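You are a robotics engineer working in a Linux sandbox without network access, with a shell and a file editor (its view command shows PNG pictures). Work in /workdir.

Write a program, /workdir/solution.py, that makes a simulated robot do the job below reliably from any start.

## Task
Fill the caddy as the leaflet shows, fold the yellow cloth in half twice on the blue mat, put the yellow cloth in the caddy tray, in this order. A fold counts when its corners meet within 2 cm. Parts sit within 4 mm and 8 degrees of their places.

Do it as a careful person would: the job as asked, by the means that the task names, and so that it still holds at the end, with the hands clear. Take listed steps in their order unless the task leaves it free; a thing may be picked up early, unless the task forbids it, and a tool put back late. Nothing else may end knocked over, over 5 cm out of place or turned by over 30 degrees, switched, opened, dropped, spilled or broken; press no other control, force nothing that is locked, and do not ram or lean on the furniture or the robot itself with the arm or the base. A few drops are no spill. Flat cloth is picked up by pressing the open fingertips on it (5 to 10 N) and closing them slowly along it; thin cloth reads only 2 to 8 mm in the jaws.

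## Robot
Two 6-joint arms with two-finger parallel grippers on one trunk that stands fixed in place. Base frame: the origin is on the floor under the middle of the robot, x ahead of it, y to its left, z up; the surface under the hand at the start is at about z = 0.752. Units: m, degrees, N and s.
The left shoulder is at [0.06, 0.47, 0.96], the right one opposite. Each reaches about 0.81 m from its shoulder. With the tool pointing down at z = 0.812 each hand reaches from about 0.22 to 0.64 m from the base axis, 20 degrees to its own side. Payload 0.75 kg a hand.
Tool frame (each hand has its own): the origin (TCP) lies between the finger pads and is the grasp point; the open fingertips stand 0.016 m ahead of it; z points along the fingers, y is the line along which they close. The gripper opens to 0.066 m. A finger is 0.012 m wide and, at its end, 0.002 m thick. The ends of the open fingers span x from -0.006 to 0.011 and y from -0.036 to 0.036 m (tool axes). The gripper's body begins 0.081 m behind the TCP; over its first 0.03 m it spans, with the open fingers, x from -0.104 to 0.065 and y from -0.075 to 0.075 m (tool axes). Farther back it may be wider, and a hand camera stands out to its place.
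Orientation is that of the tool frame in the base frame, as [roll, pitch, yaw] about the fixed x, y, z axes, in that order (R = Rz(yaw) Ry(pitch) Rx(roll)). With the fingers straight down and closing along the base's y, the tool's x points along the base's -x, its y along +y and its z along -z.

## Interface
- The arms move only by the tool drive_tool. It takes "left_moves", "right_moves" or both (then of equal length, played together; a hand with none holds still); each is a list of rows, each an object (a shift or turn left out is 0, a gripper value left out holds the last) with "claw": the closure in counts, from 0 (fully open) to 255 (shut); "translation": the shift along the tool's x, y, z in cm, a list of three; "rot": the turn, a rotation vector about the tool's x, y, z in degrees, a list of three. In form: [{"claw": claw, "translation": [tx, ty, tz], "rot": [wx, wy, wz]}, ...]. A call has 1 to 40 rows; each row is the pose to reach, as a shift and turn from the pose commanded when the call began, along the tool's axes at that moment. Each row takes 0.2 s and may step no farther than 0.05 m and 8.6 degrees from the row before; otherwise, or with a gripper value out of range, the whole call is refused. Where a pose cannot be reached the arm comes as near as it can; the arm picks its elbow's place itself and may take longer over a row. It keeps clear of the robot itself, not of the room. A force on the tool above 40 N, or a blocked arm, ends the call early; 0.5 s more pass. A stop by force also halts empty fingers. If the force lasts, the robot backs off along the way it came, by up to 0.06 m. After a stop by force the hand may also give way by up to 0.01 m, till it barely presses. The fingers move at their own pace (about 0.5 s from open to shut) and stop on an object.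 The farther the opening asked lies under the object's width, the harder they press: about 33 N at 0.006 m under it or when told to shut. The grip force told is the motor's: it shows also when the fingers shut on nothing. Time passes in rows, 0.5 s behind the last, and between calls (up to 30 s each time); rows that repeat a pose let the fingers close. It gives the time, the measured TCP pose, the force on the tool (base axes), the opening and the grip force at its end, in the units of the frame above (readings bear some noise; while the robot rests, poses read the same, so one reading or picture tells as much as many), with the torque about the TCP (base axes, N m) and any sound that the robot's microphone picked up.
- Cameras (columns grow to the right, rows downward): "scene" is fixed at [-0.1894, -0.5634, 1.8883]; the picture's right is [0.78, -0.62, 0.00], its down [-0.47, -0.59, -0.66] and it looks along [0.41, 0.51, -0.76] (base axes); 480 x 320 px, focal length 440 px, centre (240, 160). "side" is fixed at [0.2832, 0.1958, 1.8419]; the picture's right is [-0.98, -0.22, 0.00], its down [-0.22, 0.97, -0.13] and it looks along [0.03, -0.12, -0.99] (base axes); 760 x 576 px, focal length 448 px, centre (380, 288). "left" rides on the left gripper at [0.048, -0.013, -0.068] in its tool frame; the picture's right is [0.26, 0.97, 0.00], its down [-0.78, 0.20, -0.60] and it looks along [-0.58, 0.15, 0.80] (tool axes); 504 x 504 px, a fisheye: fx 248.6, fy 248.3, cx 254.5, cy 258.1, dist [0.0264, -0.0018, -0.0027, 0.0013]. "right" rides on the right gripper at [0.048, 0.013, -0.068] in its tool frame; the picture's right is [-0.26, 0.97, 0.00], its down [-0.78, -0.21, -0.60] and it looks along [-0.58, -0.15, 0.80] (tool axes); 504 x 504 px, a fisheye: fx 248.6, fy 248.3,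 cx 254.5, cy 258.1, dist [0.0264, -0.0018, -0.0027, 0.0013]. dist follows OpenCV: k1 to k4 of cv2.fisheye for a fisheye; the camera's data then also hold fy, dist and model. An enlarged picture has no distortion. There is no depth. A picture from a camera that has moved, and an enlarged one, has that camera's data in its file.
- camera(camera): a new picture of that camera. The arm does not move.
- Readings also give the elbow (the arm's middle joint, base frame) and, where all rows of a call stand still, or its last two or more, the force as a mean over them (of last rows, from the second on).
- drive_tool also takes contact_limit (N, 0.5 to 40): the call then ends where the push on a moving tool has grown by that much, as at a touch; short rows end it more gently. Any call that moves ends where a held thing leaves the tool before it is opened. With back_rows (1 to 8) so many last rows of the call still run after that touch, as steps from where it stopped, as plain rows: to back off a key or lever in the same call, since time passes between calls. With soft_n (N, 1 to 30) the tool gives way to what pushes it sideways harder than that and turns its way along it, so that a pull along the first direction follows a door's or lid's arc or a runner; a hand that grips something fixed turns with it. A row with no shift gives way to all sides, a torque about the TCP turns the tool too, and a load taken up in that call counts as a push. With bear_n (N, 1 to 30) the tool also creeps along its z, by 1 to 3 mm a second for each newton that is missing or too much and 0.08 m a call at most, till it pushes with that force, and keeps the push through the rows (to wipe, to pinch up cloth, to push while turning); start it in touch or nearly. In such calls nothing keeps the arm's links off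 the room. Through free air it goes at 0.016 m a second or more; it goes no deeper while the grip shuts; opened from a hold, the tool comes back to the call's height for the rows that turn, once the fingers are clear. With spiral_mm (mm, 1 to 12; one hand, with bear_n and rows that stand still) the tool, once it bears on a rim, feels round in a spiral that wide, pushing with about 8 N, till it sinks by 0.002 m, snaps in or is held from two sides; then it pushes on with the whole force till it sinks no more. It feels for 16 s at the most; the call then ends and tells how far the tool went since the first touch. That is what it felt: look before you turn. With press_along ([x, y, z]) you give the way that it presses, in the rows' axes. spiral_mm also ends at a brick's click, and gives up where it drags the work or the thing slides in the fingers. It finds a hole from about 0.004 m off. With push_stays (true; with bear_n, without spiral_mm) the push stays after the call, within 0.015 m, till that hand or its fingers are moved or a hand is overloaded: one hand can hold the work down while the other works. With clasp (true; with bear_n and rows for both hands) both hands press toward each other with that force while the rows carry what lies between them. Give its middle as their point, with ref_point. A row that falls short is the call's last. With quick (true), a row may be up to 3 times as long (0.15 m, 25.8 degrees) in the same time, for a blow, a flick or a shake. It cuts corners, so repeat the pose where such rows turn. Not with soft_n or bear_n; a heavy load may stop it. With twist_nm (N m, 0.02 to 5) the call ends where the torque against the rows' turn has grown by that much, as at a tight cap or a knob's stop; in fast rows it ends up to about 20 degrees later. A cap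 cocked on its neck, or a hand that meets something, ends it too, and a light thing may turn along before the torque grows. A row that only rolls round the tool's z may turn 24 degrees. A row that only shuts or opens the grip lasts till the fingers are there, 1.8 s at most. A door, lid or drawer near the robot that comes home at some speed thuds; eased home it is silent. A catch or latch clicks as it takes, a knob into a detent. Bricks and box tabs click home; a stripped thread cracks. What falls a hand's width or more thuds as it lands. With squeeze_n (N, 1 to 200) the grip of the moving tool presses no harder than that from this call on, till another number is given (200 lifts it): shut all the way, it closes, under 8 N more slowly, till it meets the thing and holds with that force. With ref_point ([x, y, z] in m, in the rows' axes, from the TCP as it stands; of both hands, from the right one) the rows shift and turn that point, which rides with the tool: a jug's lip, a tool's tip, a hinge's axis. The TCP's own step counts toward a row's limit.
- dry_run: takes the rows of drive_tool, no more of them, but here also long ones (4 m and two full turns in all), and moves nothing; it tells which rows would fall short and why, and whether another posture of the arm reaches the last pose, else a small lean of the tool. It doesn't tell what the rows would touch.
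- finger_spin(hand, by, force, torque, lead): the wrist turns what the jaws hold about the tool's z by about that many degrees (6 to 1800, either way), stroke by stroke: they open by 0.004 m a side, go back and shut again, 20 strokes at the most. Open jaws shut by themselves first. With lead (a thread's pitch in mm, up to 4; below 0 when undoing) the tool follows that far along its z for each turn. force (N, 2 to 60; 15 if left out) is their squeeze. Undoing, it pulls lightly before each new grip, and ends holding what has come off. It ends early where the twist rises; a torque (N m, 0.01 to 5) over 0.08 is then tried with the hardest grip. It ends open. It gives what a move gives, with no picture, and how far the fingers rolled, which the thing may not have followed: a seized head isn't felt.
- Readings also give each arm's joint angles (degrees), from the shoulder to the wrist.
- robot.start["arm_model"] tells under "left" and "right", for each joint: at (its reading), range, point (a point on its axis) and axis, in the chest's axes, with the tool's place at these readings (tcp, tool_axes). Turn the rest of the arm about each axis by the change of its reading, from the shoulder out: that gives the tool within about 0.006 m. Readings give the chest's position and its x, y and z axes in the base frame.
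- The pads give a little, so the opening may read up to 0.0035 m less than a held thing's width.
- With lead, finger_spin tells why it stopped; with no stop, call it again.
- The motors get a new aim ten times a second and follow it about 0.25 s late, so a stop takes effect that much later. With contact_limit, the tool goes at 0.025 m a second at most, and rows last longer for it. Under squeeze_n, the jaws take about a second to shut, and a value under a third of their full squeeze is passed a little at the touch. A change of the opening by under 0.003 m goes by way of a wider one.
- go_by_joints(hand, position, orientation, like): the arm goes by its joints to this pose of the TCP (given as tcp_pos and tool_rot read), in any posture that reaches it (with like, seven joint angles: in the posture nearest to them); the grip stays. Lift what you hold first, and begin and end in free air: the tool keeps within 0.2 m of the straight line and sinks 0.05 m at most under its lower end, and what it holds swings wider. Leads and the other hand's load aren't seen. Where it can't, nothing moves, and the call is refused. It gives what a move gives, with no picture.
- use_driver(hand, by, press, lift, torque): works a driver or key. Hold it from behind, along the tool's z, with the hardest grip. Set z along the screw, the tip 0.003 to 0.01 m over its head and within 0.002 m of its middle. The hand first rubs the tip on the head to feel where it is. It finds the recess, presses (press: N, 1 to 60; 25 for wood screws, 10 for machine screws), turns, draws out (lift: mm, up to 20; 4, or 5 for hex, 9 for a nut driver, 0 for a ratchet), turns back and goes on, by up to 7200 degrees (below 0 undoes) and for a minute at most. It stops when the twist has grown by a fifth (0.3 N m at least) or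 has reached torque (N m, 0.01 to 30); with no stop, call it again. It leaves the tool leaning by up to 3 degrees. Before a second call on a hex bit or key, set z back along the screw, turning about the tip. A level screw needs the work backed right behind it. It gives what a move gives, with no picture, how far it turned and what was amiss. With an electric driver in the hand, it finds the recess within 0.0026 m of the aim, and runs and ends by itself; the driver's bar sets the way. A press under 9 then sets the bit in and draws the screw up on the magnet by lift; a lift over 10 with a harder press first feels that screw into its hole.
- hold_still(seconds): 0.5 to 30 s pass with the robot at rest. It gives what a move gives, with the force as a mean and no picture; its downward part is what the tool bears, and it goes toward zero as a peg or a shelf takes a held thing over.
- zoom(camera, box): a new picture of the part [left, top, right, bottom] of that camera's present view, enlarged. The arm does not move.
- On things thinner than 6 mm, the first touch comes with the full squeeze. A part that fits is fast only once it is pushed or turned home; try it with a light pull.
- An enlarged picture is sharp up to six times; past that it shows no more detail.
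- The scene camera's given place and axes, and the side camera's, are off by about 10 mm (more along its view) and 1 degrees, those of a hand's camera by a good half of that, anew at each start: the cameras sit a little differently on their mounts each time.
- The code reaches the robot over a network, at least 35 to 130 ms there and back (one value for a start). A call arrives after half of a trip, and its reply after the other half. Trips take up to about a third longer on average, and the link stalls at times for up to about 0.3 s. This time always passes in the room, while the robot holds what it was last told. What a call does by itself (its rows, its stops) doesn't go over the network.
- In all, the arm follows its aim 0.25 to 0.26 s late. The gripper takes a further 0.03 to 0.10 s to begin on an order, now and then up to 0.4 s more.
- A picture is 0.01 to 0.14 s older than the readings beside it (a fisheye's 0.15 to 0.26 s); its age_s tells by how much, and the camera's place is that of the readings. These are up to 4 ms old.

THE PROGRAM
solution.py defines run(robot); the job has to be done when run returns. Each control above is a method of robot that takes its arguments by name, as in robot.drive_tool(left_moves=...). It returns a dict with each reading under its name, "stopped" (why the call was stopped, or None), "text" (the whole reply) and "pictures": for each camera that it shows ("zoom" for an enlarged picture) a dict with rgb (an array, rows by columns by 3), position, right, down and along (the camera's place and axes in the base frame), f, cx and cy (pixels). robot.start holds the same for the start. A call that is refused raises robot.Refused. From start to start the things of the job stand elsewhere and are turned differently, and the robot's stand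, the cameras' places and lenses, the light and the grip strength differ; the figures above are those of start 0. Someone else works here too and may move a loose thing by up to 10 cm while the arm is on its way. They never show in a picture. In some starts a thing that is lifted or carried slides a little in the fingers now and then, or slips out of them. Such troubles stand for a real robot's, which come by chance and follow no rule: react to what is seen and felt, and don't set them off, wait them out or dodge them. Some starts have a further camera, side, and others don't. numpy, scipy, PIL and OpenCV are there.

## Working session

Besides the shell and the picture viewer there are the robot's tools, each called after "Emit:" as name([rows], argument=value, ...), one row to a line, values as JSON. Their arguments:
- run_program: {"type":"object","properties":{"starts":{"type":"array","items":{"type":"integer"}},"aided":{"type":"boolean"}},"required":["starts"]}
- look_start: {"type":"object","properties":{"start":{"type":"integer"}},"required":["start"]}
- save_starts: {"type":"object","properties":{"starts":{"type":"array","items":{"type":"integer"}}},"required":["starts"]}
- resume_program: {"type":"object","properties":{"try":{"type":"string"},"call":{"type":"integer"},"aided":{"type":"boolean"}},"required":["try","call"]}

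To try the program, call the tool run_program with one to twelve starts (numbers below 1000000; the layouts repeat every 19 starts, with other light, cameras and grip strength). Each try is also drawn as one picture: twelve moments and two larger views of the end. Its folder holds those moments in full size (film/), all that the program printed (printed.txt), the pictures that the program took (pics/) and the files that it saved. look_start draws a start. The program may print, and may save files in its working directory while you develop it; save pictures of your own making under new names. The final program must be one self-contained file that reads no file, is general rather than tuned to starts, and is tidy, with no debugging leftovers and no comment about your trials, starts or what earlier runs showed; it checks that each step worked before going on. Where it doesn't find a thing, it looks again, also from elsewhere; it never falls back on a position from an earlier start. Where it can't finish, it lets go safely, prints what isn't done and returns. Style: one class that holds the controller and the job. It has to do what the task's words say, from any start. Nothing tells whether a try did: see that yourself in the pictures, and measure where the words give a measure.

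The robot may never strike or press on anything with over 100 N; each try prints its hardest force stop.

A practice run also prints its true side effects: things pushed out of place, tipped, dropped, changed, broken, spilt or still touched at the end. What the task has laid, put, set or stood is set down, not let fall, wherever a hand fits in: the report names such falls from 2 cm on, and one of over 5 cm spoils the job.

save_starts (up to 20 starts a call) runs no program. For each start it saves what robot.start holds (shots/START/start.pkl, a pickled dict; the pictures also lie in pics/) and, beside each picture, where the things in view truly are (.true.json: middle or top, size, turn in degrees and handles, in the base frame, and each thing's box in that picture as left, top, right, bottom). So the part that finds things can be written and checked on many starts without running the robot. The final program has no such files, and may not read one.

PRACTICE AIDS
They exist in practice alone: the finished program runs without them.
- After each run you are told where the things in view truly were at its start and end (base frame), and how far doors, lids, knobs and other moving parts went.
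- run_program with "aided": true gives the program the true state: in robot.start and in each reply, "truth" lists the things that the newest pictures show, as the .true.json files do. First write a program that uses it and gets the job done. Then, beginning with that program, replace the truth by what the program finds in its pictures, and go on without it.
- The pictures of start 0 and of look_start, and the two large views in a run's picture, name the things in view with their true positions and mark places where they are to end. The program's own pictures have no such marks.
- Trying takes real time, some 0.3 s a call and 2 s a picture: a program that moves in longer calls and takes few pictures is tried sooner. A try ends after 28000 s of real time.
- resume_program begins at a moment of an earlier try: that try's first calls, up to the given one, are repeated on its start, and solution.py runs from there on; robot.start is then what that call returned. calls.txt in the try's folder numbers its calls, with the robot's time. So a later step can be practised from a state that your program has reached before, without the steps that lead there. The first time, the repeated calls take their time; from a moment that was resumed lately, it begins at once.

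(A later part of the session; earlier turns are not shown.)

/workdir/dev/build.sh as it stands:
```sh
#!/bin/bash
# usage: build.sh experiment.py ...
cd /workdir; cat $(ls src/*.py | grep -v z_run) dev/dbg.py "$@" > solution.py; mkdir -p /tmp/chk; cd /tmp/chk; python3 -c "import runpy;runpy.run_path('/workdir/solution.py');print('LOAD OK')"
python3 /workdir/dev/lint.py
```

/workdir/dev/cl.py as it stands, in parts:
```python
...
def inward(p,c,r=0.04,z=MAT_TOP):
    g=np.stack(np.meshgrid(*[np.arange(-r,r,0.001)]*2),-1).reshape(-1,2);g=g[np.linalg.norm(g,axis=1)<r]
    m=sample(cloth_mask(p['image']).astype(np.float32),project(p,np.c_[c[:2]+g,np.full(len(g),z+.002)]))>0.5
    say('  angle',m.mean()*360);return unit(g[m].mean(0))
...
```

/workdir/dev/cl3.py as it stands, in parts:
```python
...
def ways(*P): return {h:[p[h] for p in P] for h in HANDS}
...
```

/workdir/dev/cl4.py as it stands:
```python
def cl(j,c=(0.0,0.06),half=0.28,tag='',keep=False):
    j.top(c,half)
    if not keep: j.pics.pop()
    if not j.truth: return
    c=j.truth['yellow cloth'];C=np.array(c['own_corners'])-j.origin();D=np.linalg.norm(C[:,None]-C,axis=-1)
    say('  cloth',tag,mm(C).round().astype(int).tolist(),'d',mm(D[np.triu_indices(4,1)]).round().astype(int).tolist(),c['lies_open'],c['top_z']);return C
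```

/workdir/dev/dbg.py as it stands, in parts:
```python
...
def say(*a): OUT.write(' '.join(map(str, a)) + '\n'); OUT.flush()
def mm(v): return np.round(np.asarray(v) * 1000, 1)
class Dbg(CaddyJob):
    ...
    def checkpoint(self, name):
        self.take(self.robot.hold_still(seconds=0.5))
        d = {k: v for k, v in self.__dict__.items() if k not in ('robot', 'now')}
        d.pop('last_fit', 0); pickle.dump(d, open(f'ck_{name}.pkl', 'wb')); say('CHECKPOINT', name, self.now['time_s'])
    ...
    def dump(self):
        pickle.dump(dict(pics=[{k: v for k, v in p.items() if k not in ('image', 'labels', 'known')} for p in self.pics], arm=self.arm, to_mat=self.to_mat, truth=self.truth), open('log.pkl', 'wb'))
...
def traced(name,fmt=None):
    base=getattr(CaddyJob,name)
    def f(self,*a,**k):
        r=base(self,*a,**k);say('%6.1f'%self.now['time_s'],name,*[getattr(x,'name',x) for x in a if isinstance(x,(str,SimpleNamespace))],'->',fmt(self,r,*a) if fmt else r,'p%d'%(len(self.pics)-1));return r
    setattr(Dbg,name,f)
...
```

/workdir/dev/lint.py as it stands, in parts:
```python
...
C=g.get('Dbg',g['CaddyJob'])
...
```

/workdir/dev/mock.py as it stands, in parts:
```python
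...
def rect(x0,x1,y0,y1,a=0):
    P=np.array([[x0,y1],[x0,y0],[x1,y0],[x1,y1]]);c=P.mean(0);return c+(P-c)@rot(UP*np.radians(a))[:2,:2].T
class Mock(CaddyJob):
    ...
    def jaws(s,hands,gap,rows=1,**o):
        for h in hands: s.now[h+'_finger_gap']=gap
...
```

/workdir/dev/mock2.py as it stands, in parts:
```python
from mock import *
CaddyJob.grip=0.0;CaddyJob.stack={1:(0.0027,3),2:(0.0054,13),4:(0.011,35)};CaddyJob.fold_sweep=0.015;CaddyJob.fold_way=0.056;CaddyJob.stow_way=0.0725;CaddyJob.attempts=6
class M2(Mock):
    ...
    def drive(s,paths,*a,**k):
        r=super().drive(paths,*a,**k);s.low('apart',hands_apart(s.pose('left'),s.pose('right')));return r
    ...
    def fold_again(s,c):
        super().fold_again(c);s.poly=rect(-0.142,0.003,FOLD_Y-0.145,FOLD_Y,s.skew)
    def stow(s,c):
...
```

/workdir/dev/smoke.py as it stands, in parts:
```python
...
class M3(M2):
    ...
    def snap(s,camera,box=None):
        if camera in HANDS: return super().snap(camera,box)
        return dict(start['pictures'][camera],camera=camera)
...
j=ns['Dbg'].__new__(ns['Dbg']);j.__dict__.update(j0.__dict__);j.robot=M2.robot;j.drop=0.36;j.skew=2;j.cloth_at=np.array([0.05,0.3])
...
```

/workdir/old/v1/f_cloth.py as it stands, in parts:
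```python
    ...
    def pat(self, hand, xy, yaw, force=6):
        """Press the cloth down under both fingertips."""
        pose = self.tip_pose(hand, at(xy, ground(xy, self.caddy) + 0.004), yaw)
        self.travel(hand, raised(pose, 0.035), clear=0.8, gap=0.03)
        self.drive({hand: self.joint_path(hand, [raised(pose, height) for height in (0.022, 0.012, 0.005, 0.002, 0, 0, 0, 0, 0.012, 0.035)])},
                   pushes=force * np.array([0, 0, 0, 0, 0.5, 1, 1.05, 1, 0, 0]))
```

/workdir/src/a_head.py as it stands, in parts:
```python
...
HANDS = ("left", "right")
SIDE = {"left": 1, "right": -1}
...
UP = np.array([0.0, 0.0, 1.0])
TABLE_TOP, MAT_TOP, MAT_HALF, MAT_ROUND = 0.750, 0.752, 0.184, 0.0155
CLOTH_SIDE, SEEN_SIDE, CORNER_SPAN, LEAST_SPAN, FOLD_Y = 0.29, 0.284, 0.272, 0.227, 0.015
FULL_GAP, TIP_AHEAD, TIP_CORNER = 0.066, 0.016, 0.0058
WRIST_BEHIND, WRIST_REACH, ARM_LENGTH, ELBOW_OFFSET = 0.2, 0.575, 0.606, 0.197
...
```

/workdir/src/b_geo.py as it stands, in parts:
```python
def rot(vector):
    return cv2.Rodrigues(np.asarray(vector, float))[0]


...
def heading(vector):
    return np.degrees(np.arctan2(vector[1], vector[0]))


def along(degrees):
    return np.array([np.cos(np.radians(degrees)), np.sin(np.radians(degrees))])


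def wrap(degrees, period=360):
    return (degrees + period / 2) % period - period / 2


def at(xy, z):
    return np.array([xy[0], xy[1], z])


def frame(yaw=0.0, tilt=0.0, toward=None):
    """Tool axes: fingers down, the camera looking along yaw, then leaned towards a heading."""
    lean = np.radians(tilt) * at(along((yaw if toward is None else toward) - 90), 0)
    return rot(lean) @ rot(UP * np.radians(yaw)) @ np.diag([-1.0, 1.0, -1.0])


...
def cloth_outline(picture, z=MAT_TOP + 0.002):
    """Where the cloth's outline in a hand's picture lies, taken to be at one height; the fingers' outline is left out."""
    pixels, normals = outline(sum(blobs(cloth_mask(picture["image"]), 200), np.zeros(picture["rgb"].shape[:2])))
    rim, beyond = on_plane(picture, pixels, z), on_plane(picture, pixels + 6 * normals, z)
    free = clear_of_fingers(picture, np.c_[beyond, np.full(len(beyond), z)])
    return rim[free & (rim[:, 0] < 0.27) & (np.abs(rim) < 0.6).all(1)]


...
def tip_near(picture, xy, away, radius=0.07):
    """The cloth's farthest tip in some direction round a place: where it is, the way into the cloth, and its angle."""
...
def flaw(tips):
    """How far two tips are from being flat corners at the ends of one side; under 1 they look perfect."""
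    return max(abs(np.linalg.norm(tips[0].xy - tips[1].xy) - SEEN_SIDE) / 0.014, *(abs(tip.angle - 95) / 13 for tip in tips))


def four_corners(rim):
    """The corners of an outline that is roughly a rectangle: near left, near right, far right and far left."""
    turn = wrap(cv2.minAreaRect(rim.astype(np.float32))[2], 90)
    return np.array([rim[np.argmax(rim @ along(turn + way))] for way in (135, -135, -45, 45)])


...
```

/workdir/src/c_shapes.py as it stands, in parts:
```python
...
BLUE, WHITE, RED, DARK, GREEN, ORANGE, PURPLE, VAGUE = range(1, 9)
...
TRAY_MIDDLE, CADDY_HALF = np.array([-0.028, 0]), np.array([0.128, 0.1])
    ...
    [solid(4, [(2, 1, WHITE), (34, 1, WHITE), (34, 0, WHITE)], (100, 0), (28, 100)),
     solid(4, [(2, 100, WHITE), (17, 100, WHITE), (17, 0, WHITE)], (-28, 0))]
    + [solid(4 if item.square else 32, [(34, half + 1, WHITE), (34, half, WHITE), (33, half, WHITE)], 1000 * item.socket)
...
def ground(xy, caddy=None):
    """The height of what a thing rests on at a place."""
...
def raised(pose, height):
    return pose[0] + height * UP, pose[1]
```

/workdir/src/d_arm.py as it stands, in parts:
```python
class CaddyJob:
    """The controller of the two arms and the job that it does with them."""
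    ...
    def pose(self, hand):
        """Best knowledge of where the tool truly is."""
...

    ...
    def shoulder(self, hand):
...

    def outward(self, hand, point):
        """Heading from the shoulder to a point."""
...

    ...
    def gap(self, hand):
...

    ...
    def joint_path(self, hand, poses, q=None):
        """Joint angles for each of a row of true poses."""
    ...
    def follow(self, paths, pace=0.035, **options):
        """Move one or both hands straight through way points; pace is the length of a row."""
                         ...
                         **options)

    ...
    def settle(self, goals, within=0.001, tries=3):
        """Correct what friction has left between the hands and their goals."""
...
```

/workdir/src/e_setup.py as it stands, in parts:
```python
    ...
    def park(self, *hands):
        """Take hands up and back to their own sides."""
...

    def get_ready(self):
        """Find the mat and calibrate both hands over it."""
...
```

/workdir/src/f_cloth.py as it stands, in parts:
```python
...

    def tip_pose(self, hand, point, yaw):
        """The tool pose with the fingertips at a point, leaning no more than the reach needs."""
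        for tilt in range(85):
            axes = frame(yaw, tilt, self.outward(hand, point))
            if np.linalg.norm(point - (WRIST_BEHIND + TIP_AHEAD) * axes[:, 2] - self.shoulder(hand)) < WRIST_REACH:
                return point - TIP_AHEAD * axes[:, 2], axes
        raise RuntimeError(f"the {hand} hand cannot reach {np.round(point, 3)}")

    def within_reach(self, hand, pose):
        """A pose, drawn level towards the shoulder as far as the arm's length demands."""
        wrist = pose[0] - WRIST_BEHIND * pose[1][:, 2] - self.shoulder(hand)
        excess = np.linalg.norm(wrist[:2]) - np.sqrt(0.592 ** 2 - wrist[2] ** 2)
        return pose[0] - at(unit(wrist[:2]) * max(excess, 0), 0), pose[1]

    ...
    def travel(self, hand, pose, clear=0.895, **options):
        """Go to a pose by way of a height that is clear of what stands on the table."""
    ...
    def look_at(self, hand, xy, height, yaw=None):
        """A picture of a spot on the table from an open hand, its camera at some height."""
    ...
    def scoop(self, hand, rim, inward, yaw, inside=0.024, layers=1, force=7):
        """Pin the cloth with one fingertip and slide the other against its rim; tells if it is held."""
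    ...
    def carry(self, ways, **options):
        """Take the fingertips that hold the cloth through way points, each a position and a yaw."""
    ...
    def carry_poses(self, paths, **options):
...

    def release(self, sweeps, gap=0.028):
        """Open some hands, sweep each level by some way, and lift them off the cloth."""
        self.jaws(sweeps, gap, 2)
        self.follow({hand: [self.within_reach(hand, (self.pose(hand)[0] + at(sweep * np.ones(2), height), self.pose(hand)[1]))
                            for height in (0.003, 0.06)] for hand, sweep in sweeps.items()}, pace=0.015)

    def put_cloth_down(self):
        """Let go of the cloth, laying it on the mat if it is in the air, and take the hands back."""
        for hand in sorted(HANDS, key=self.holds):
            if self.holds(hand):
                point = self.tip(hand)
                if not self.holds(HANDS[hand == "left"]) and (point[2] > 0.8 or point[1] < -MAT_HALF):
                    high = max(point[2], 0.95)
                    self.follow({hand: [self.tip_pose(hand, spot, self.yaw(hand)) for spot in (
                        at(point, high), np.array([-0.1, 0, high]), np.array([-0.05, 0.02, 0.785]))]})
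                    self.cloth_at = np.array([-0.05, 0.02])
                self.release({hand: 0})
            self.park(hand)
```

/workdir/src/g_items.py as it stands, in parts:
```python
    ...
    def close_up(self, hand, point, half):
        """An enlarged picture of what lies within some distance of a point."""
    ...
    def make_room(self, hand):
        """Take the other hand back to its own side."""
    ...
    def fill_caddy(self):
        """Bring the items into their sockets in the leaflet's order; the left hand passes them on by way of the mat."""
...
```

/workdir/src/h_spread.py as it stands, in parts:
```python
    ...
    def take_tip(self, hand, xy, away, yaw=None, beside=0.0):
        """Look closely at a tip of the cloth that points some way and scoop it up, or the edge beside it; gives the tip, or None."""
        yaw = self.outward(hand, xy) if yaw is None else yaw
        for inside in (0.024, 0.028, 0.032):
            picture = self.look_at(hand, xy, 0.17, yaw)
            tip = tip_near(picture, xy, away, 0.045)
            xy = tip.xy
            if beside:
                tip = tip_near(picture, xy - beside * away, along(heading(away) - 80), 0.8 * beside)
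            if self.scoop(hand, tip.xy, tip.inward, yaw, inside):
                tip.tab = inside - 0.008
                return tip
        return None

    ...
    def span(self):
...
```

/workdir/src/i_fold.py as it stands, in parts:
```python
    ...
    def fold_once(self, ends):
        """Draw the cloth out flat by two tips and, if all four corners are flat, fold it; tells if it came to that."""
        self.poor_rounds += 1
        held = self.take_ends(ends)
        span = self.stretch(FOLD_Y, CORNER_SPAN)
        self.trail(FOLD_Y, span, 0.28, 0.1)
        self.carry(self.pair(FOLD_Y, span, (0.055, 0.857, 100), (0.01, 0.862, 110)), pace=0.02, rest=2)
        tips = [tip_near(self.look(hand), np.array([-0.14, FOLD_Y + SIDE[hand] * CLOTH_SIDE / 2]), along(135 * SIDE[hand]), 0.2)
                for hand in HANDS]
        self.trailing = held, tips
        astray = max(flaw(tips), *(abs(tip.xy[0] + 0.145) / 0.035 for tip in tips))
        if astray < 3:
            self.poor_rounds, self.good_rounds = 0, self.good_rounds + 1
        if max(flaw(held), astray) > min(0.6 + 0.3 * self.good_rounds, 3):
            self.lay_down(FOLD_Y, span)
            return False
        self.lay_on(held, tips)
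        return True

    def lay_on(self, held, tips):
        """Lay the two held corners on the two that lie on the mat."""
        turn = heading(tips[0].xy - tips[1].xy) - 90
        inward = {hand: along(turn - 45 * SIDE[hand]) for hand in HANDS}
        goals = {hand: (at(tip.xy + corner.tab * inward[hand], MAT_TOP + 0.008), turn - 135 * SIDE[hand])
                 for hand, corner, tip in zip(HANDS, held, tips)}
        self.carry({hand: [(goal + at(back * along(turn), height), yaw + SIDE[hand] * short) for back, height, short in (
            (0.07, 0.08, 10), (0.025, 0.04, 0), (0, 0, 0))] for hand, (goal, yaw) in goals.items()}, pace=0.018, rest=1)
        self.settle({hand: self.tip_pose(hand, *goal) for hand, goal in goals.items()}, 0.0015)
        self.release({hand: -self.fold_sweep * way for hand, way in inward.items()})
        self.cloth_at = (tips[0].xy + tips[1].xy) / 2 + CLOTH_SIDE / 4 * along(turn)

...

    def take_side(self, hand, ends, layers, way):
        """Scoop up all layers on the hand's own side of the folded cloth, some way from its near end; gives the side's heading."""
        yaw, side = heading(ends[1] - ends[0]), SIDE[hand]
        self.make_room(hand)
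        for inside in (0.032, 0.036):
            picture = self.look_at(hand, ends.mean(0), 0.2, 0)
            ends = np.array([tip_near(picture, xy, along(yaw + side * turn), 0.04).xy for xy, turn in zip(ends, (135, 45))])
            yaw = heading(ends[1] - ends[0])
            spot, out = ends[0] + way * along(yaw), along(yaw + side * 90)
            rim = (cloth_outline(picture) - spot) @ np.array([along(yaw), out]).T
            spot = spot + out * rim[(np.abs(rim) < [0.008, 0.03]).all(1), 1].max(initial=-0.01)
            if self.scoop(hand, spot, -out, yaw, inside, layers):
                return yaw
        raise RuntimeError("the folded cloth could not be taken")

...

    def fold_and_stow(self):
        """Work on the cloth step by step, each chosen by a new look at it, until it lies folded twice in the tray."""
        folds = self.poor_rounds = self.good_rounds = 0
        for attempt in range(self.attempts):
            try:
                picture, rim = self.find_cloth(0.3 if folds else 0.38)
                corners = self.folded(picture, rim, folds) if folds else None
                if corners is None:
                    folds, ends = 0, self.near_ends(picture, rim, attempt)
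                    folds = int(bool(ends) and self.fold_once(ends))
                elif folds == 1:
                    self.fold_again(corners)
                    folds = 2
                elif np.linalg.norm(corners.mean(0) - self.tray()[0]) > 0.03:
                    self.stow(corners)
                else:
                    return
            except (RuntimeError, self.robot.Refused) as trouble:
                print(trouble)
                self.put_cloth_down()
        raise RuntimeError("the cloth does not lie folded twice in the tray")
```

View /workdir/v/a.png

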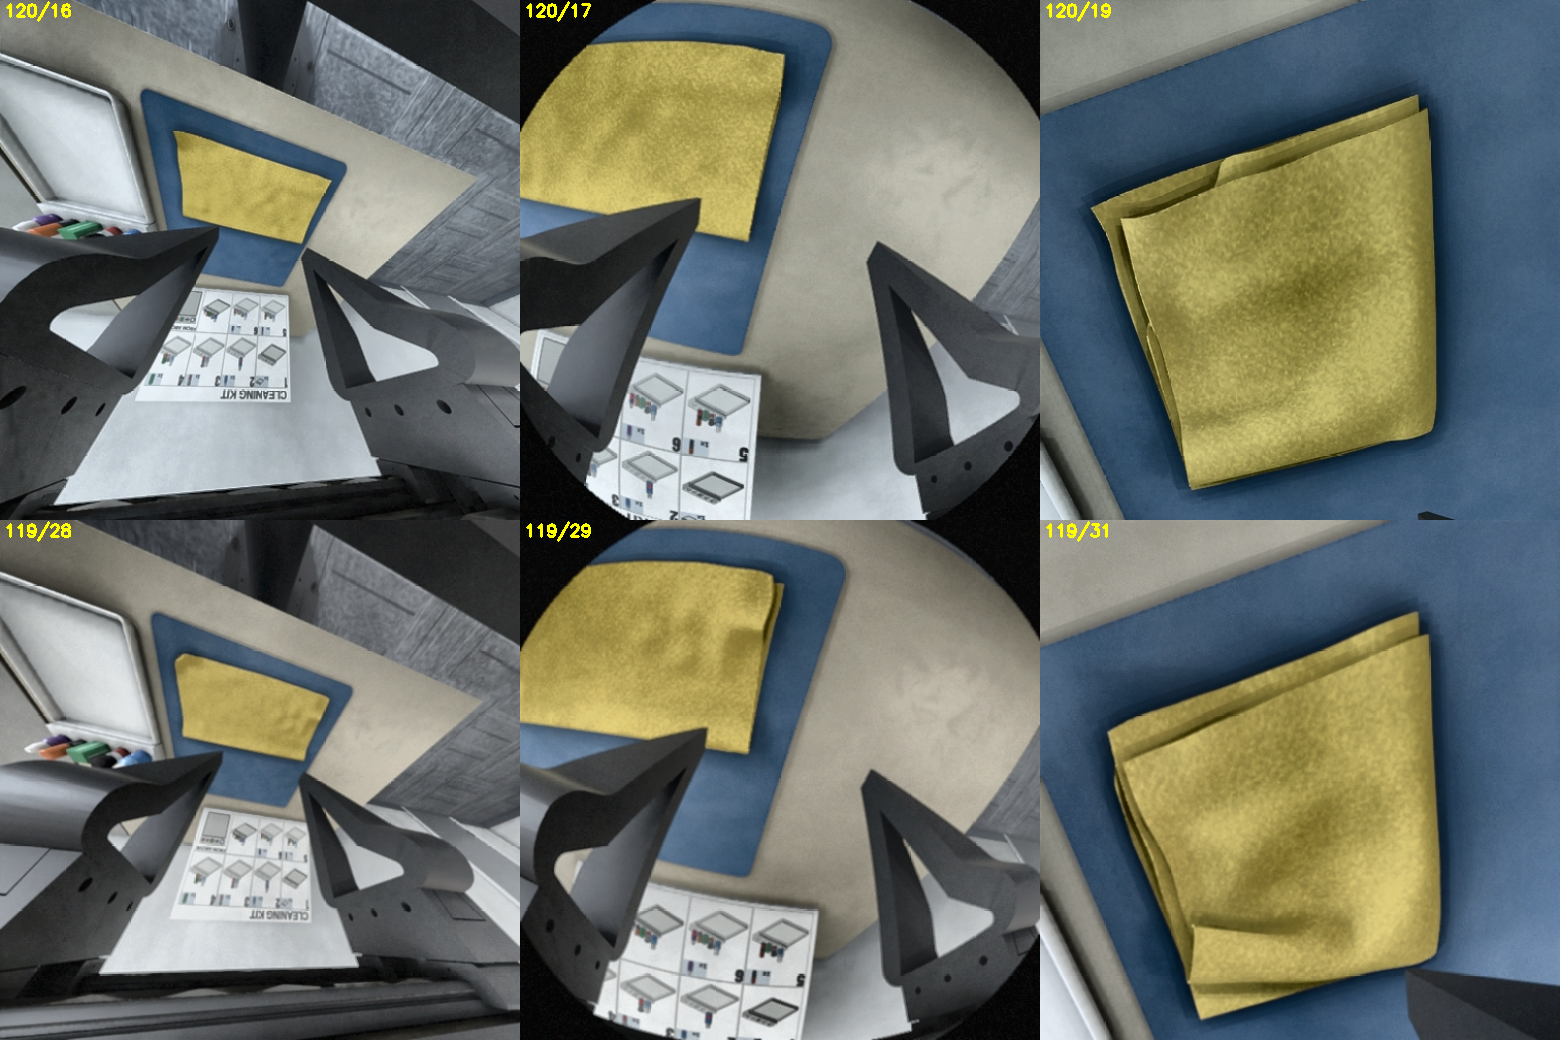

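```bash
cd /workdir && python3 dev/s.py 38 all 6 | grep -v "check" | cut -c1-170
```

```text
== 114 0 0.015 0.056 (0.009, 28)
 L20 DRAW L24 R19 s269 held[171,102] trail[106,41] x[4,-62] fl[5.9,4.1]  p6 
 L14 R22 s269 held[103,97] trail[99,132] x[-156,-152] fl[0.8,2.9]  p12 
 L16 R20 s266 held[96,120] trail[103,103] x[-149,-137] fl[1.9,0.7]  p17 
 L16 R19 s269 held[103,101] trail[102,137] x[-145,-146] fl[0.7,3.3]  p22 
 L17 R23 s270 held[99,129] trail[110,104] x[-158,-139] fl[2.7,1.2]  p27 
 L21 R19 s267 held[126,102] trail[105,134] x[-139,-142] fl[2.5,3.1]  p32 
== 115 0.0005 0.015 0.0725 (0.008, 20)
 L21 DRAW L19 R27 STOP( the held thin) !the cloth slipped or caught put_cloth_down
 L19 !the cloth is not where it was put_cloth_down
 L19 hang207 L35 R20 s263 held[172,102] trail[126,19] x[-8,12] fl[9.4,5.8]  p15 
 L31 R18 s265 !the cloth is not where it was put_cloth_down
 L22 hang192 L24 !the cloth is not where it was put_cloth_down
 L18 hang398 R19 s339 L21 DRAW L16 R18 s255 held[148,133] trail[107,86] x[-148,-148] fl[4.1,1.0]  p40 
== 117 0.0005 0 0.0725 (0.009, 28)
 L29 DRAW L16 R26 s265 held[109,129] trail[107,97] x[-114,-105] fl[7.8,1.0]  p7 
 L19 R19 s269 held[105,93] trail[107,123] x[-142,-140] fl[0.8,2.2]  p12 
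 L18 R24 s267 held[102,115] trail[123,102] x[-149,-133] fl[1.6,2.2]  p17 
 L25 R20 s272 held[111,100] trail[105,144] x[-143,-135] fl[1.3,3.8]  p22 
 L16 R24 s270 held[102,137] trail[119,100] x[-151,-121] fl[3.3,1.9]  p27 
 L20 R19 s271 held[109,99] trail[105,131] x[-144,-146] fl[1.1,2.8]  p32 
== 118 0 0.015 0.0725 (0.008, 20)
 L29 DRAW L16 R27 s251 held[96,121] trail[108,98] x[-132,-104] fl[11.6,1.0]  p7 
 L22 R17 s271 held[104,93] trail[97,142] x[-136,-132] fl[0.7,3.6]  p12 
 L17 R23 s268 held[95,136] trail[114,102] x[-142,-114] fl[3.2,1.5]  p17 
 L21 R20 s268 held[109,99] trail[93,154] x[-139,-136] fl[1.1,4.6]  p22 
 L19 R19 s269 held[91,134] trail[120,102] x[-142,-115] fl[3.0,2.0]  p27 
 L20 R18 s270 held[111,102] trail[101,126] x[-138,-153] fl[1.3,2.4]  p32 
== 119 0.0005 0.015 0.056 (0.011, 35)
 L18 DRAW L21 R18 s267 held[131,119] trail[106,98] x[-73,-125] fl[6.4,0.9]  p6 
 L18 R18 s270 held[104,94] trail[106,129] x[-144,-147] fl[0.7,2.7]  p11 
 L17 R22 s268 held[100,117] trail[107,105] x[-157,-141] fl[1.8,0.9]  p16 
 L18 R20 s266 held[106,104] trail[103,129] x[-144,-137] fl[0.9,2.6]  p21 
 L15 R20 s265 held[101,119] trail[98,96] x[-154,-141] fl[1.9,0.2] FOLD p26  d[6,15]
== 120 0 0 0.0725 (0.009, 28)
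 L18 DRAW STOP( the held thin) Lx0 L20 R12 s254 held[77,132] trail[106,97] x[-136,-141] fl[7.5,0.9]  p8 
 L20 Rx0 R19 s269 held[105,107] trail[98,99] x[-147,-144] fl[0.9,0.4] FOLD p14  d[13,17]
 L25 fold_again d[11,13,13,68,74,80]
 R33 stow d[6,72,76,140,159,164]
== 121 0.0005 0 0.056 (0.008, 20)
 L25 DRAW L21 hang354 Rx1 R22 s329 L19 DRAW L23 R16 s260 held[144,144] trail[101,117] x[-131,-145] fl[3.8,1.7]  p16 
 L19 R18 s266 held[102,116] trail[97,108] x[-158,-137] fl[1.6,1.0]  p21 
 L17 R19 s267 held[112,100] trail[101,126] x[-136,-147] fl[1.3,2.4]  p26 
 L15 R21 s269 held[103,116] trail[95,105] x[-160,-136] fl[1.7,0.8] FOLD p31  d[8,26]
 L28 fold_again d[7,14,15,20,21,24]
== 123 0.0005 0.015 0.0725 (0.009, 28)
 L26 DRAW L24 R34 s264 !the cloth slipped or caught STOP( the held thin) put_cloth_down
 L16 R22 s260 held[92,85] trail[104,103] x[-141,-126] fl[9.9,0.7]  p9 
 L20 R17 s270 held[102,100] trail[98,101] x[-155,-154] fl[0.6,0.5] FOLD p14  d[22,26]
 L29 fold_again d[15,17,20,21,27,30]
== 124 0 0 0.056 (0.008, 20)
 Lx0 L20 DRAW L20 R31 s265 STOP( the held thin) !the cloth slipped or caught put_cloth_down
 L20 DRAW L19 R24 s270 held[103,119] trail[50,48] x[-64,34] fl[9.0,3.6]  p13 
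 L27 hang270 L26 R25 s275 held[141,142] trail[80,30] x[15,33] fl[8.4,4.9]  p22 
 L22 R19 s273 held[115,148] trail[95,56] x[20,14] fl[4.1,3.0]  p27 
 L87 hang393 R18 s333 L17 DRAW L17 STOP( the held thin) !the cloth slipped or caught put_cloth_down
 L18 R18 s266 held[80,110] trail[102,87] x[-140,-142] fl[3.9,0.6]  p42 
== 125 0.0005 0 0.0725 (0.011, 35)
 L35 DRAW L16 R23 s268 held[95,145] trail[58,95] x[-143,-120] fl[3.9,2.8]  p7 
 L21 R22 s269 held[102,93] trail[91,97] x[-143,-163] fl[0.6,0.9] FOLD p12  d[9,22]
 STOP( the force on ) L22 fold_again d[18,32,38,144,171,178]
 L15 R18 s272 held[96,132] trail[70,70] x[-35,-48] fl[10.7,8.0]  p21 
== 126 0 0.015 0.0725 (0.009, 28)
 Lx0 L16 DRAW L22 R19 s266 held[99,139] trail[105,94] x[-77,-112] fl[5.5,0.8]  p7 
 L14 R19 s270 held[103,95] trail[101,122] x[-148,-146] fl[0.6,2.1]  p12 
 L17 R16 s269 held[98,112] trail[103,105] x[-154,-132] fl[1.4,0.8] FOLD p17  d[6,11]
 L22 fold_again d[5,13,15,16,18,18]
== 132 0 0 0.056 (0.009, 28)
 Lx0 L21 DRAW L8 R16 s268 held[117,100] trail[104,54] x[-34,-34] fl[5.0,3.1]  p7 
 L14 R13 s269 held[101,95] trail[104,125] x[-126,-142] fl[0.5,2.3]  p12 
 L18 R18 s269 held[103,120] trail[108,102] x[-154,-136] fl[2.0,1.0]  p17 
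 L19 R17 s270 held[105,102] trail[102,130] x[-136,-148] fl[0.8,2.7]  p22 
 L15 R20 s266 held[103,126] trail[104,102] x[-152,-139] fl[2.5,0.7]  p27 
 L18 R19 s269 held[100,103] trail[106,126] x[-131,-148] fl[0.7,2.4]  p32 
```

```bash
cd /workdir && mkdir -p old/v3 && cp src/*.py old/v3/ && python3 - <<'E'
import re
p='src/c_shapes.py';s=open(p).read()
s=s.replace("(17, 100, WHITE), (17, 0, WHITE)], (-28, 0))","(17, 100, WHITE), (17, 95, WHITE)], (-28, 0))");open(p,'w').write(s)

p='src/f_cloth.py';s=open(p).read()
old=s[s.index("    def release(self"):s.index("    def put_cloth_down")]
new='''    def release(self, sweeps, gap=0.028, rise=0.002):
        """Open some hands, sweep each level by some way, which wipes the cloth's tab flat, and lift them."""
        self.jaws(sweeps, gap, 2)
        self.follow({hand: [self.leaned(hand, self.tip(hand) + at(share * sweep * np.ones(2), height), self.pose(hand)[1])
                            for share, height in ((0.3, rise), (1, rise), (1, 0.06))] for hand, sweep in sweeps.items()}, pace=0.015)

'''
s=s.replace(old,new)
old=s[s.index("    def tip_pose(self"):s.index("    def within_reach")]
new='''    def leaned(self, hand, point, axes):
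        """The tool pose with the fingertips at a point, leaning from some axes no more than the reach needs."""
        for tilt in np.radians(range(85)):
            tilted = rot(tilt * at(along(self.outward(hand, point) - 90), 0)) @ axes
            if np.linalg.norm(point - (WRIST_BEHIND + TIP_AHEAD) * tilted[:, 2] - self.shoulder(hand)) < WRIST_REACH + 0.008:
                return point - TIP_AHEAD * tilted[:, 2], tilted
        raise RuntimeError(f"the {hand} hand cannot reach {np.round(point, 3)}")

    def tip_pose(self, hand, point, yaw):
        return self.leaned(hand, point, frame(yaw))

'''
s=s.replace(old,new);open(p,'w').write(s)

p='src/h_spread.py';s=open(p).read()
s=s.replace('''            tip = tip_near(picture, xy, away, 0.045)
            xy = tip.xy
''','''            if np.linalg.norm(cloth_outline(picture) - xy, axis=1).min(initial=1) > 0.04:
                xy = tip_near(picture, xy, away, 0.15).xy
                picture = self.look_at(hand, xy, 0.17, yaw)
            tip = tip_near(picture, xy, away, 0.045)
            xy = tip.xy
''');open(p,'w').write(s)

p='src/b_geo.py';s=open(p).read()
s=s.replace('''    return max(abs(np.linalg.norm(tips[0].xy - tips[1].xy) - SEEN_SIDE) / 0.014, *(abs(tip.angle - 95) / 13 for tip in tips))''',
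'''    return max(abs(np.linalg.norm(tips[0].xy - tips[1].xy) - SEEN_SIDE) / 0.016, *(abs(tip.angle - 107) / 28 for tip in tips))''')
open(p,'w').write(s)

p='src/i_fold.py';s=open(p).read()
s=s.replace("min(0.6 + 0.3 * self.good_rounds, 3)","min(0.8 + 0.15 * self.good_rounds, 2)").replace("if astray < 3:","if astray < 1.8:")
s=s.replace("self.release({hand: -self.fold_sweep * way for hand, way in inward.items()})","self.release({hand: -self.fold_sweep * way for hand, way in inward.items()}, 0.022, -0.002)")
old=s[s.index("    def take_side(self"):s.index("    def fold_and_stow")]
new='''    def side_ends(self, hand, ends):
        """A close picture of the hand's own side of the folded cloth, and that side's near and far end."""
        yaw, picture = heading(ends[1] - ends[0]), self.look_at(hand, ends.mean(0), 0.2, 0)
        return picture, np.array([tip_near(picture, xy, along(yaw + SIDE[hand] * turn), 0.06).xy for xy, turn in zip(ends, (135, 45))])

    def take_side(self, ends, layers, way):
        """Scoop up all layers on the right side of the folded cloth, some way from its near end; gives the side's heading and the tab."""
        self.make_room("right")
        for inside in (0.032, 0.036):
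            picture, ends = self.side_ends("right", ends)
            yaw = heading(ends[1] - ends[0])
            spot, out = ends[0] + way * along(yaw), along(yaw - 90)
            rim = (cloth_outline(picture) - spot) @ np.array([along(yaw), out]).T
            spot = spot + out * rim[(np.abs(rim) < [0.008, 0.03]).all(1), 1].max(initial=-0.01)
            if self.scoop("right", spot, -out, yaw, inside, layers):
                return yaw, inside - 0.008
        raise RuntimeError("the folded cloth could not be taken")

    def fold_again(self, corners):
        """Draw the strip by its right end till the left one is within reach, and lay the one end on the other."""
        first, tab = self.take_side(corners[1:3], 2, self.fold_way)
        start, yaw = self.tip("right"), self.yaw("right")
        pull = np.array([0, max(self.shoulder("right")[1] + 0.52, -0.012) - corners[0, 1]])
        self.carry({"right": [(start + at(0.15 * pull, 0.04), yaw), (start + at(pull + [0, 0.046], 0.085), yaw)]}, pace=0.02, rest=1)
        ends = self.side_ends("left", corners[[0, 3]] + pull)[1]
        self.park("left")
        last = heading(ends[1] - ends[0])
        end, onward = at(ends[0] + (self.fold_way - 0.003) * along(last) + tab * along(last - 90), MAT_TOP + 0.012), along(last + 90)
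        self.carry({"right": [(end + at(ahead * onward, height), yaw + last - first) for ahead, height in (
            (-0.125, 0.105), (-0.072, 0.095), (self.over - 0.024, 0.055), (self.over - 0.007, 0.025), (0, 0))]}, pace=0.02, rest=1)
        self.settle({"right": self.tip_pose("right", end, yaw + last - first)}, 0.002, 2)
        self.release({"right": (tab + 0.016) * onward}, 0.024, 0)
        self.cloth_at = ends.mean(0) - CLOTH_SIDE / 4 * onward

    def tray(self):
        """The middle of the tray's floor and the caddy's heading."""
        origin, axes = self.caddy
        return origin[:2] + axes[:2, :2] @ TRAY_MIDDLE, heading(axes[:, 0])

    def stow(self, corners):
        """Take the folded cloth by its closed side and draw it over the tray's rim onto its floor."""
        first, tab = self.take_side(corners[1:3], 4, CLOTH_SIDE / 4)
        start, yaw, (middle, last) = self.tip("right"), self.yaw("right"), self.tray()
        way = [(at(start[:2] + 0.005 * along(first - 90), self.stow_z - 0.015), yaw)]
        way += [(at(middle + ahead * along(last - 90), z), yaw + last - first) for ahead, z in (
            (-0.125, self.stow_z), (-0.06, self.stow_z), (0, 0.795), (0.07 - tab, 0.78), (0.082 - tab, 0.768))]
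        self.carry({"right": way}, pace=0.015, rest=1)
        self.release({"right": (tab + 0.008) * along(last - 90)}, 0.024, 0.004)
        self.cloth_at = middle

'''
s=s.replace(old,new);open(p,'w').write(s)
E
cat dev/mock.py; cat dev/smoke.py
```

```text
from lib import *
import copy,traceback
L0=pickle.load(open('runs/031_start2/ck_fold1.pkl','rb'))
VIEW=dict(rgb=np.zeros((504,504,3),np.uint8),f=248.6,fy=248.3,cx=254.5,cy=258.1,dist=[0.0264,-0.0018,-0.0027,0.0013],model='fisheye')
PIX=np.stack(np.meshgrid(np.arange(504),np.arange(504)),-1)
def rect(x0,x1,y0,y1,a=0):
    P=np.array([[x0,y1],[x0,y0],[x1,y0],[x1,y1]]);c=P.mean(0);return c+(P-c)@rot(UP*np.radians(a))[:2,:2].T
class Mock(CaddyJob):
    def __init__(s,shift):
        s.__dict__.update(copy.deepcopy({k:v for k,v in L0.items() if k!='pics'}));s.placed=list(ITEMS);s.to_mat=(s.to_mat[0],s.to_mat[1]-at(shift,0))
        s.now={'stopped':None,'left_finger_gap':0.066,'right_finger_gap':0.066};s.t=0;s.worst={};s.tag=''
        for h in HANDS: s.arm[h].view=VIEW;s.arm[h].q=s.posture(h,*s.park_pose(h))
    def low(s,k,v):
        if v<s.worst.get(k,(9e9,))[0]: s.worst[k]=(round(float(v),3),[f.name for f in traceback.extract_stack()[2:-3]][-4:])
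    def drive(s,paths,gaps=None,pushes=None,**o):
        n=len(next(iter(paths.values())));s.t+=0.2*n+0.6;pts=s.obstacles(None)
        for h,P in paths.items():
            for a,b in zip([s.arm[h].q]+P,P):
                A,B=s.true_pose(h,a),s.true_pose(h,b)
                s.low('step',0.05-np.linalg.norm(A[0]-B[0]));s.low('turn',8.6-np.degrees(np.linalg.norm(turn_of(A[1]@B[1].T))));s.low('J6',np.degrees(b[4]));s.low('J7',175-abs(np.degrees(b[5])))
                s.low('room',hand_distance(pts,B[:2],s.gap(h)))
            s.arm[h].q=P[-1]
            if gaps is not None: s.now[h+'_finger_gap']=max(gaps[n-1],0.002)
        s.low('hands',np.linalg.norm((s.pose('left')[0]-0.1*s.pose('left')[1][:,2])-(s.pose('right')[0]-0.1*s.pose('right')[1][:,2])))
        return True
    def jaws(s,hands,gap,rows=1,**o):
        for h in hands: s.now[h+'_finger_gap']=gap
    def learn_pose(s,p): pass
    def hanging_length(s):
        s.move("right",np.array([-0.17,-0.36,0.92]),frame(70,20),rest=2,gap=FULL_GAP);s.poly=np.array([[-0.07,-0.1],[0,0.2],[-0.14,0.1]]);return s.drop
    def trail(s,y,span,drop,end):
        super().trail(y,span,drop,end);s.poly=np.array([[-0.11,y],[0.05,y-0.17],[0.05,y+0.17]]) if drop<0.25 else rect(end-0.242,end+0.05,y-0.145,y+0.145,s.skew)
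    def snap(s,camera,box=None):
        p=dict(VIEW,camera=camera,gap=s.gap(camera));s.place_eye(p,*s.pose(camera));xy=on_plane(p,PIX,0.754)
        M=np.zeros((1400,1400),np.float32);cv2.fillPoly(M,[np.rint(s.poly*1000+700).astype(int)],1)
        m=sample(M,xy*1000+700)[...,None];p['image']=(m*[170,140,30]+(1-m)*MAT_COLOUR).astype(np.float32);return p
if __name__=='__main__':
  for shift,drop,skew in(((0,0),0.36,4),((0,0.05),0.4,-4),((-0.05,-0.05),0.22,5),((-0.05,0.05),0.3,0)):
    j=Mock(np.array(shift));j.drop=drop;j.skew=skew
    try:
        j.poly=np.array([[0,0.376],[0.008,0.272],[0.193,0.209],[0.197,0.414]]);j.spread(*j.find_cloth((0.05,0.3)),0)
        p,rim=j.find_cloth((-0.05,0.03));C=j.near_corners(p,rim);r=j.fold_once(C);j.poly=rect(-0.142,0.003,-0.165,0.125,skew)
        C=j.folded((-0.07,-0.02),(0.29,0.145));j.fold_again(C);j.poly=rect(-0.142,0.003,-0.165,-0.02,skew)
        C=j.folded((-0.07,-0.09),(0.145,0.145));j.pat('right',C[1]+[0.022,0.022],45);j.pat('right',C[1:3].mean(0)+[0,0.02],90);j.stow(C);j.poly=rect(-0.14,0.005,-0.38,-0.24)
        j.fetch(*j.find_cloth((-0.065,-0.31),0.3),0);j.now['left_finger_gap']=0.002;j.put_cloth_down();print('ok',r,round(j.t))
    except Exception: print(traceback.format_exc()[-900:])
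    print(shift,j.worst)
"""exercise the debug wrappers offline: python3 dev/smoke.py cl4.py e27.py"""
import sys,os
from mock2 import *
import mock2
start=pickle.load(open('/workdir/shots/0/start.pkl','rb'))
ns=dict(vars(mock2))
class M3(M2):
    def drive(s,*a,**k):
        r=super().drive(*a,**k);s.now['time_s']=s.t;return r
    def snap(s,camera,box=None):
        if camera in HANDS: return super().snap(camera,box)
        return dict(start['pictures'][camera],camera=camera)
M3.learn_pose=lambda s,p:p.update(edge_fit=1.0)
ns['CaddyJob']=M3
src=''.join(open('/workdir/dev/'+f).read() for f in ['dbg.py']+sys.argv[1:])
j0=M3(np.zeros(2))
os.makedirs('/tmp/chk/x_start114',exist_ok=True);os.chdir('/tmp/chk/x_start114')
exec(src,ns)
j=ns['Dbg'].__new__(ns['Dbg']);j.__dict__.update(j0.__dict__);j.robot=M2.robot;j.drop=0.36;j.skew=2;j.cloth_at=np.array([0.05,0.3])
j.fixed={k:v for k,v in start['pictures'].items() if k not in HANDS}
j.now.update(time_s=0,text='',**{h+k:0 for h in HANDS for k in('_gripper_force','_force')})
j.poly=np.array([[0,0.376],[0.008,0.272],[0.193,0.209],[0.197,0.414]])
ns['experiment'](j);ns['print']('x');j.dump()
sys.stdout.write(open('out.txt').read()[-2500:])
# fake robot: the real class up to its first move
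import runpy
g=runpy.run_path('/workdir/solution.py')
class R:
    Refused=KeyError
    def drive_tool(s,**k): raise SystemError('first move')
r=R();r.start=start;g['run'](r);sys.stdout.write(open('out.txt').read()[-200:])
```

```bash
cd /workdir && python3 - <<'E'
p='src/f_cloth.py';s=open(p).read()
s=s.replace('''    def put_cloth_down''','''    def pat(self, hand, corner, inward, layers):
        """Stroke a corner of the folded cloth down with the fingertips and press it flat."""
        yaw = self.outward(hand, corner)
        yaw, top = yaw + wrap(heading(inward) + 90 - yaw, 180), ground(corner, self.caddy) + 0.002 * layers
        way = [self.tip_pose(hand, at(corner + inside * inward, top + height), yaw) for inside, height in (
            (0.034, 0.03), (0.034, 0.016), (0.028, 0.009), (0.02, 0.005), (0.013, 0.003), (0.011, 0), (0.011, 0), (0.011, 0))]
        self.travel(hand, way[0], gap=0.01, rest=1)
        self.drive({hand: self.joint_path(hand, way[1:])}, pushes=[0, 0, 0, 0, 2, 4, 4])
        self.follow({hand: [raised(self.pose(hand), 0.04)]}, pace=0.015)

    def put_cloth_down''');open(p,'w').write(s)
E
cat > dev/e29.py <<'E'

import re
def print(*a): say('ERR',*[str(x)[:200] for x in a])
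CaddyJob.grip=0.0;CaddyJob.stack={1:(0.0027,3),2:(0.0054,13),4:(0.009,20)};CaddyJob.fold_sweep=0;CaddyJob.fold_way=0.056;CaddyJob.attempts=14;CaddyJob.over=0;CaddyJob.stow_z=0.81
traced('scoop',lambda j,r,h,xy,u,*a:(r,mm(xy).round().tolist(),round(heading(u)),'tilt',int(np.degrees(np.arccos(-j.pose(h)[1][2,2]))),j.gap(h),j.now[h+'_gripper_force']))
traced('stretch',lambda j,r,*a:(int(mm(r)),int(mm(j.span()))));traced('hanging_length',lambda j,r,*a:int(mm(r)))
traced('fold_once',lambda j,r,*a:(r,[(mm(t.xy).round().astype(int).tolist(),int(t.angle)) for t in j.trailing[1]],'held',[int(t.angle) for t in j.trailing[0]],[round(float(flaw(t)),1) for t in j.trailing]))
traced('folded',lambda j,r,*a:(r is not None,mm(j.measured[0]).round().tolist(),float(mm(j.measured[1]))))
traced('side_ends',lambda j,r,*a:mm(r[1]).round().tolist())
traced('fetch')
def after(name):
    base=getattr(Dbg,name)
    def f(j,*a,**k):
        r=base(j,*a,**k);cl(j,tag=name);return r
    setattr(Dbg,name,f)
for n in('draw_out','spread','fold_once','fold_again','stow','put_cloth_down'): after(n)
def peek(j,tag,P=None):
    P=j.tip('right')-[0,0,0.015] if P is None else P
    spot=np.array([-0.13,0.25,0.835]);pose=(spot,frame(heading(np.array([-0.09,-0.08])-spot[:2])))
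    if np.linalg.norm(j.pose('left')[0]-spot)>0.02: j.travel('left',pose,gap=FULL_GAP,rest=2)
    j.close_up('left',P,0.11);j.snap('right');say('%6.1f peek %s -> 0 p%d'%(j.now['time_s'],tag,len(j.pics)-2));cl(j,tag='_'+tag)
_ca=Dbg.carry
def ca(j,ways,**k):
    w=ways.get('right',[])
    if len(ways)>1 or len(w)<5: return _ca(j,ways,**k)
    peek(j,'a')
    for t,part in zip('bcd',(w[:3],w[3:4],w[4:])):
        _ca(j,{'right':part},**k);peek(j,t)
Dbg.carry=ca
_fo=Dbg.folded
def fo(j,p,rim,folds):
    r=_fo(j,p,rim,folds);h=p['camera'];C=four_corners(rim);j.close_up(h,at(rim.mean(0),MAT_TOP),0.2/folds+0.01)
    if r is None: return r
    if folds==1:
        for k,hand in enumerate(HANDS): j.pat(hand,C[k],along(-45*SIDE[hand]),2);j.park(hand)
    else:
        hand=HANDS[int(C[0,1]<-0.1)];j.make_room(hand);j.pat(hand,C[0],along(-45),4);j.look_at(hand,C[0]+[0.02,-0.02],0.2,0);j.close_up(hand,at(C[0]+[0.02,-0.02],MAT_TOP),0.06)
    cl(j,tag='pat');return r
Dbg.folded=fo
def variants(j):
    m=re.search(r'start(\d+)',os.getcwd());n=int(m.group(1)) if m else int(abs(j.fixed['scene']['position'][0])*1e4)
    j.grip=0.0005;j.fold_sweep=[0,0.03][n%2];j.fold_way=[0.048,0.06][n//2%2];j.over=[0,0.012][n//4%2];j.stow_z=[0.8,0.815][(n+n//2)%2]
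    say('VARIANT',n,os.getcwd(),j.fold_sweep,j.fold_way,j.over,j.stow_z)
def experiment(j):
    if not j.placed:
        j.get_ready();j.fill_caddy();j.park(*HANDS);j.checkpoint('filled');j.dump();os.rename('log.pkl','items.pkl');del j.pics[:]
    variants(j);cl(j,tag='start');j.fold_and_stow();j.park(*HANDS);cl(j,tag='end')
_fc=Dbg.find_cloth
def fc(j,*a):
    j.t0=getattr(j,'t0',j.now['time_s'])
    if j.now['time_s']-j.t0>450 and not (a and a[0]<0.35): raise TimeoutError
    return _fc(j,*a)
Dbg.find_cloth=fc
E
python3 - <<'E'
p='/workdir/dev/mock2.py';s=open(p).read()
s=s.replace("4:(0.011,35)};CaddyJob.fold_sweep=0.015;CaddyJob.fold_way=0.056;CaddyJob.stow_way=0.0725","4:(0.009,20)};CaddyJob.fold_sweep=0.03;CaddyJob.fold_way=0.056;CaddyJob.over=0.012;CaddyJob.stow_z=0.815")
s=s.replace("super().fold_again(c);s.poly=rect(-0.142,0.003,FOLD_Y-0.145,FOLD_Y,s.skew)","s.pulled=max(s.shoulder('right')[1]+0.52,-0.012);super().fold_again(c);s.poly=rect(-0.142,0.003,s.pulled-0.145,s.pulled,s.skew)\n    def side_ends(s,h,e):\n        if h=='left': s.poly=rect(-0.142,0.003,s.pulled-0.2,s.pulled,s.skew)\n        return super().side_ends(h,e)")
open(p,'w').write(s)
E
dev/build.sh dev/cl4.py dev/e29.py; python3 dev/mock2.py; python3 dev/smoke.py cl4.py e29.py | tail -32 | cut -c1-150
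```

```text
LOAD OK
name? glob 1672
ok f 179
(0, 0) {}
ok s 132
(0, 0) {}
ok f 179
(0, 0.05) {'room': (0.002, 'fold_once.lay_down.carry')}
ok s 130
(0, 0.05) {'room': (0.002, 'fold_once.lay_down.carry')}
ok f 188
(-0.05, -0.05) {'apart': (0.011, 'fold_once.stretch.carry')}
ok s 135
(-0.05, -0.05) {'apart': (0.011, 'fold_once.stretch.carry')}
ok f 179
(-0.05, 0.05) {}
ok s 130
(-0.05, 0.05) {}
 181.0 peek a -> 0 p16
  cloth _a [[-150, -135, 760], [-140, 149, 767], [-137, 150, 753], [-161, -138, 753]] d [284, 285, 13, 14, 288, 289] 0.51 0.767
 183.8 peek b -> 0 p18
  cloth _b [[-150, -135, 760], [-140, 149, 767], [-137, 150, 753], [-161, -138, 753]] d [284, 285, 13, 14, 288, 289] 0.51 0.767
 185.2 peek c -> 0 p20
  cloth _c [[-150, -135, 760], [-140, 149, 767], [-137, 150, 753], [-161, -138, 753]] d [284, 285, 13, 14, 288, 289] 0.51 0.767
 186.6 peek d -> 0 p22
  cloth _d [[-150, -135, 760], [-140, 149, 767], [-137, 150, 753], [-161, -138, 753]] d [284, 285, 13, 14, 288, 289] 0.51 0.767
  cloth fold_again [[-150, -135, 760], [-140, 149, 767], [-137, 150, 753], [-161, -138, 753]] d [284, 285, 13, 14, 288, 289] 0.51 0.767
 194.8 folded -> (True, [145.0, 142.0, 145.0, 137.0], 5.0) p24
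  cloth pat [[-150, -135, 760], [-140, 149, 767], [-137, 150, 753], [-161, -138, 753]] d [284, 285, 13, 14, 288, 289] 0.51 0.767
 218.4 side_ends right -> [[-139.0, -135.0], [5.0, -130.0]] p28
 225.4 scoop right -> (True, [-66.0, -133.0], 92, 'tilt', 20, 0.002, 0) p28
 229.2 peek a -> 0 p29
  cloth _a [[-150, -135, 760], [-140, 149, 767], [-137, 150, 753], [-161, -138, 753]] d [284, 285, 13, 14, 288, 289] 0.51 0.767
 233.4 peek b -> 0 p31
  cloth _b [[-150, -135, 760], [-140, 149, 767], [-137, 150, 753], [-161, -138, 753]] d [284, 285, 13, 14, 288, 289] 0.51 0.767
 235.4 peek c -> 0 p33
  cloth _c [[-150, -135, 760], [-140, 149, 767], [-137, 150, 753], [-161, -138, 753]] d [284, 285, 13, 14, 288, 289] 0.51 0.767
 237.4 peek d -> 0 p35
  cloth _d [[-150, -135, 760], [-140, 149, 767], [-137, 150, 753], [-161, -138, 753]] d [284, 285, 13, 14, 288, 289] 0.51 0.767
  cloth stow [[-150, -135, 760], [-140, 149, 767], [-137, 150, 753], [-161, -138, 753]] d [284, 285, 13, 14, 288, 289] 0.51 0.767
 245.2 folded -> (True, [143.0, 145.0, 138.0, 146.0], 4.7) p37
  cloth pat [[-150, -135, 760], [-140, 149, 767], [-137, 150, 753], [-161, -138, 753]] d [284, 285, 13, 14, 288, 289] 0.51 0.767
  cloth end [[-150, -135, 760], [-140, 149, 767], [-137, 150, 753], [-161, -138, 753]] d [284, 285, 13, 14, 288, 289] 0.51 0.767
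ERR x
^
  File "/workdir/dev/smoke.py", line 30, in drive_tool
    def drive_tool(s,**k): raise SystemError('first move')
                           ^^^^^^^^^^^^^^^^^^^^^^^^^^^^^^^
SystemError: first move
```

```bash
cd /workdir && python3 - <<'E'
p='src/i_fold.py';s=open(p).read()
old=s[s.index('        start, yaw, (middle, last) = self.tip("right"), self.yaw("right"), self.tray()'):s.index("        self.cloth_at = middle")]
new='''        start, axes, (middle, last) = self.tip("right"), self.pose("right")[1], self.tray()
        way = [(at(start[:2] + 0.005 * along(first - 90), self.stow_z - 0.015), axes)]
        way += [(at(middle + ahead * along(last - 90), z), rot(UP * np.radians(last - first)) @ axes) for ahead, z in (
            (-0.125, self.stow_z), (-0.06, self.stow_z), (0, 0.795), (0.07 - tab, 0.78), (0.08 - tab, 0.768))]
        self.carry_poses({"right": [self.leaned("right", *step) for step in way]}, pace=0.015, rest=1)
        self.release({"right": (tab + 0.008) * along(last - 90)}, 0.024, 0.007)
'''
s=s.replace(old,new);open(p,'w').write(s)
p='dev/e29.py';s=open(p).read()
s=s.replace("_ca=Dbg.carry\n","_ca=Dbg.carry_poses\n").replace("Dbg.carry=ca","Dbg.carry_poses=ca");open(p,'w').write(s)
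E
dev/build.sh dev/cl4.py dev/e29.py; python3 dev/mock2.py | tail -8; python3 dev/smoke.py cl4.py e29.py | grep -c peek
```

```text
LOAD OK
name? glob 1672
ok f 187
(-0.05, -0.05) {'apart': (0.011, 'fold_once.stretch.carry')}
ok s 135
(-0.05, -0.05) {'apart': (0.011, 'fold_once.stretch.carry')}
ok f 178
(-0.05, 0.05) {}
ok s 130
(-0.05, 0.05) {}
8
```

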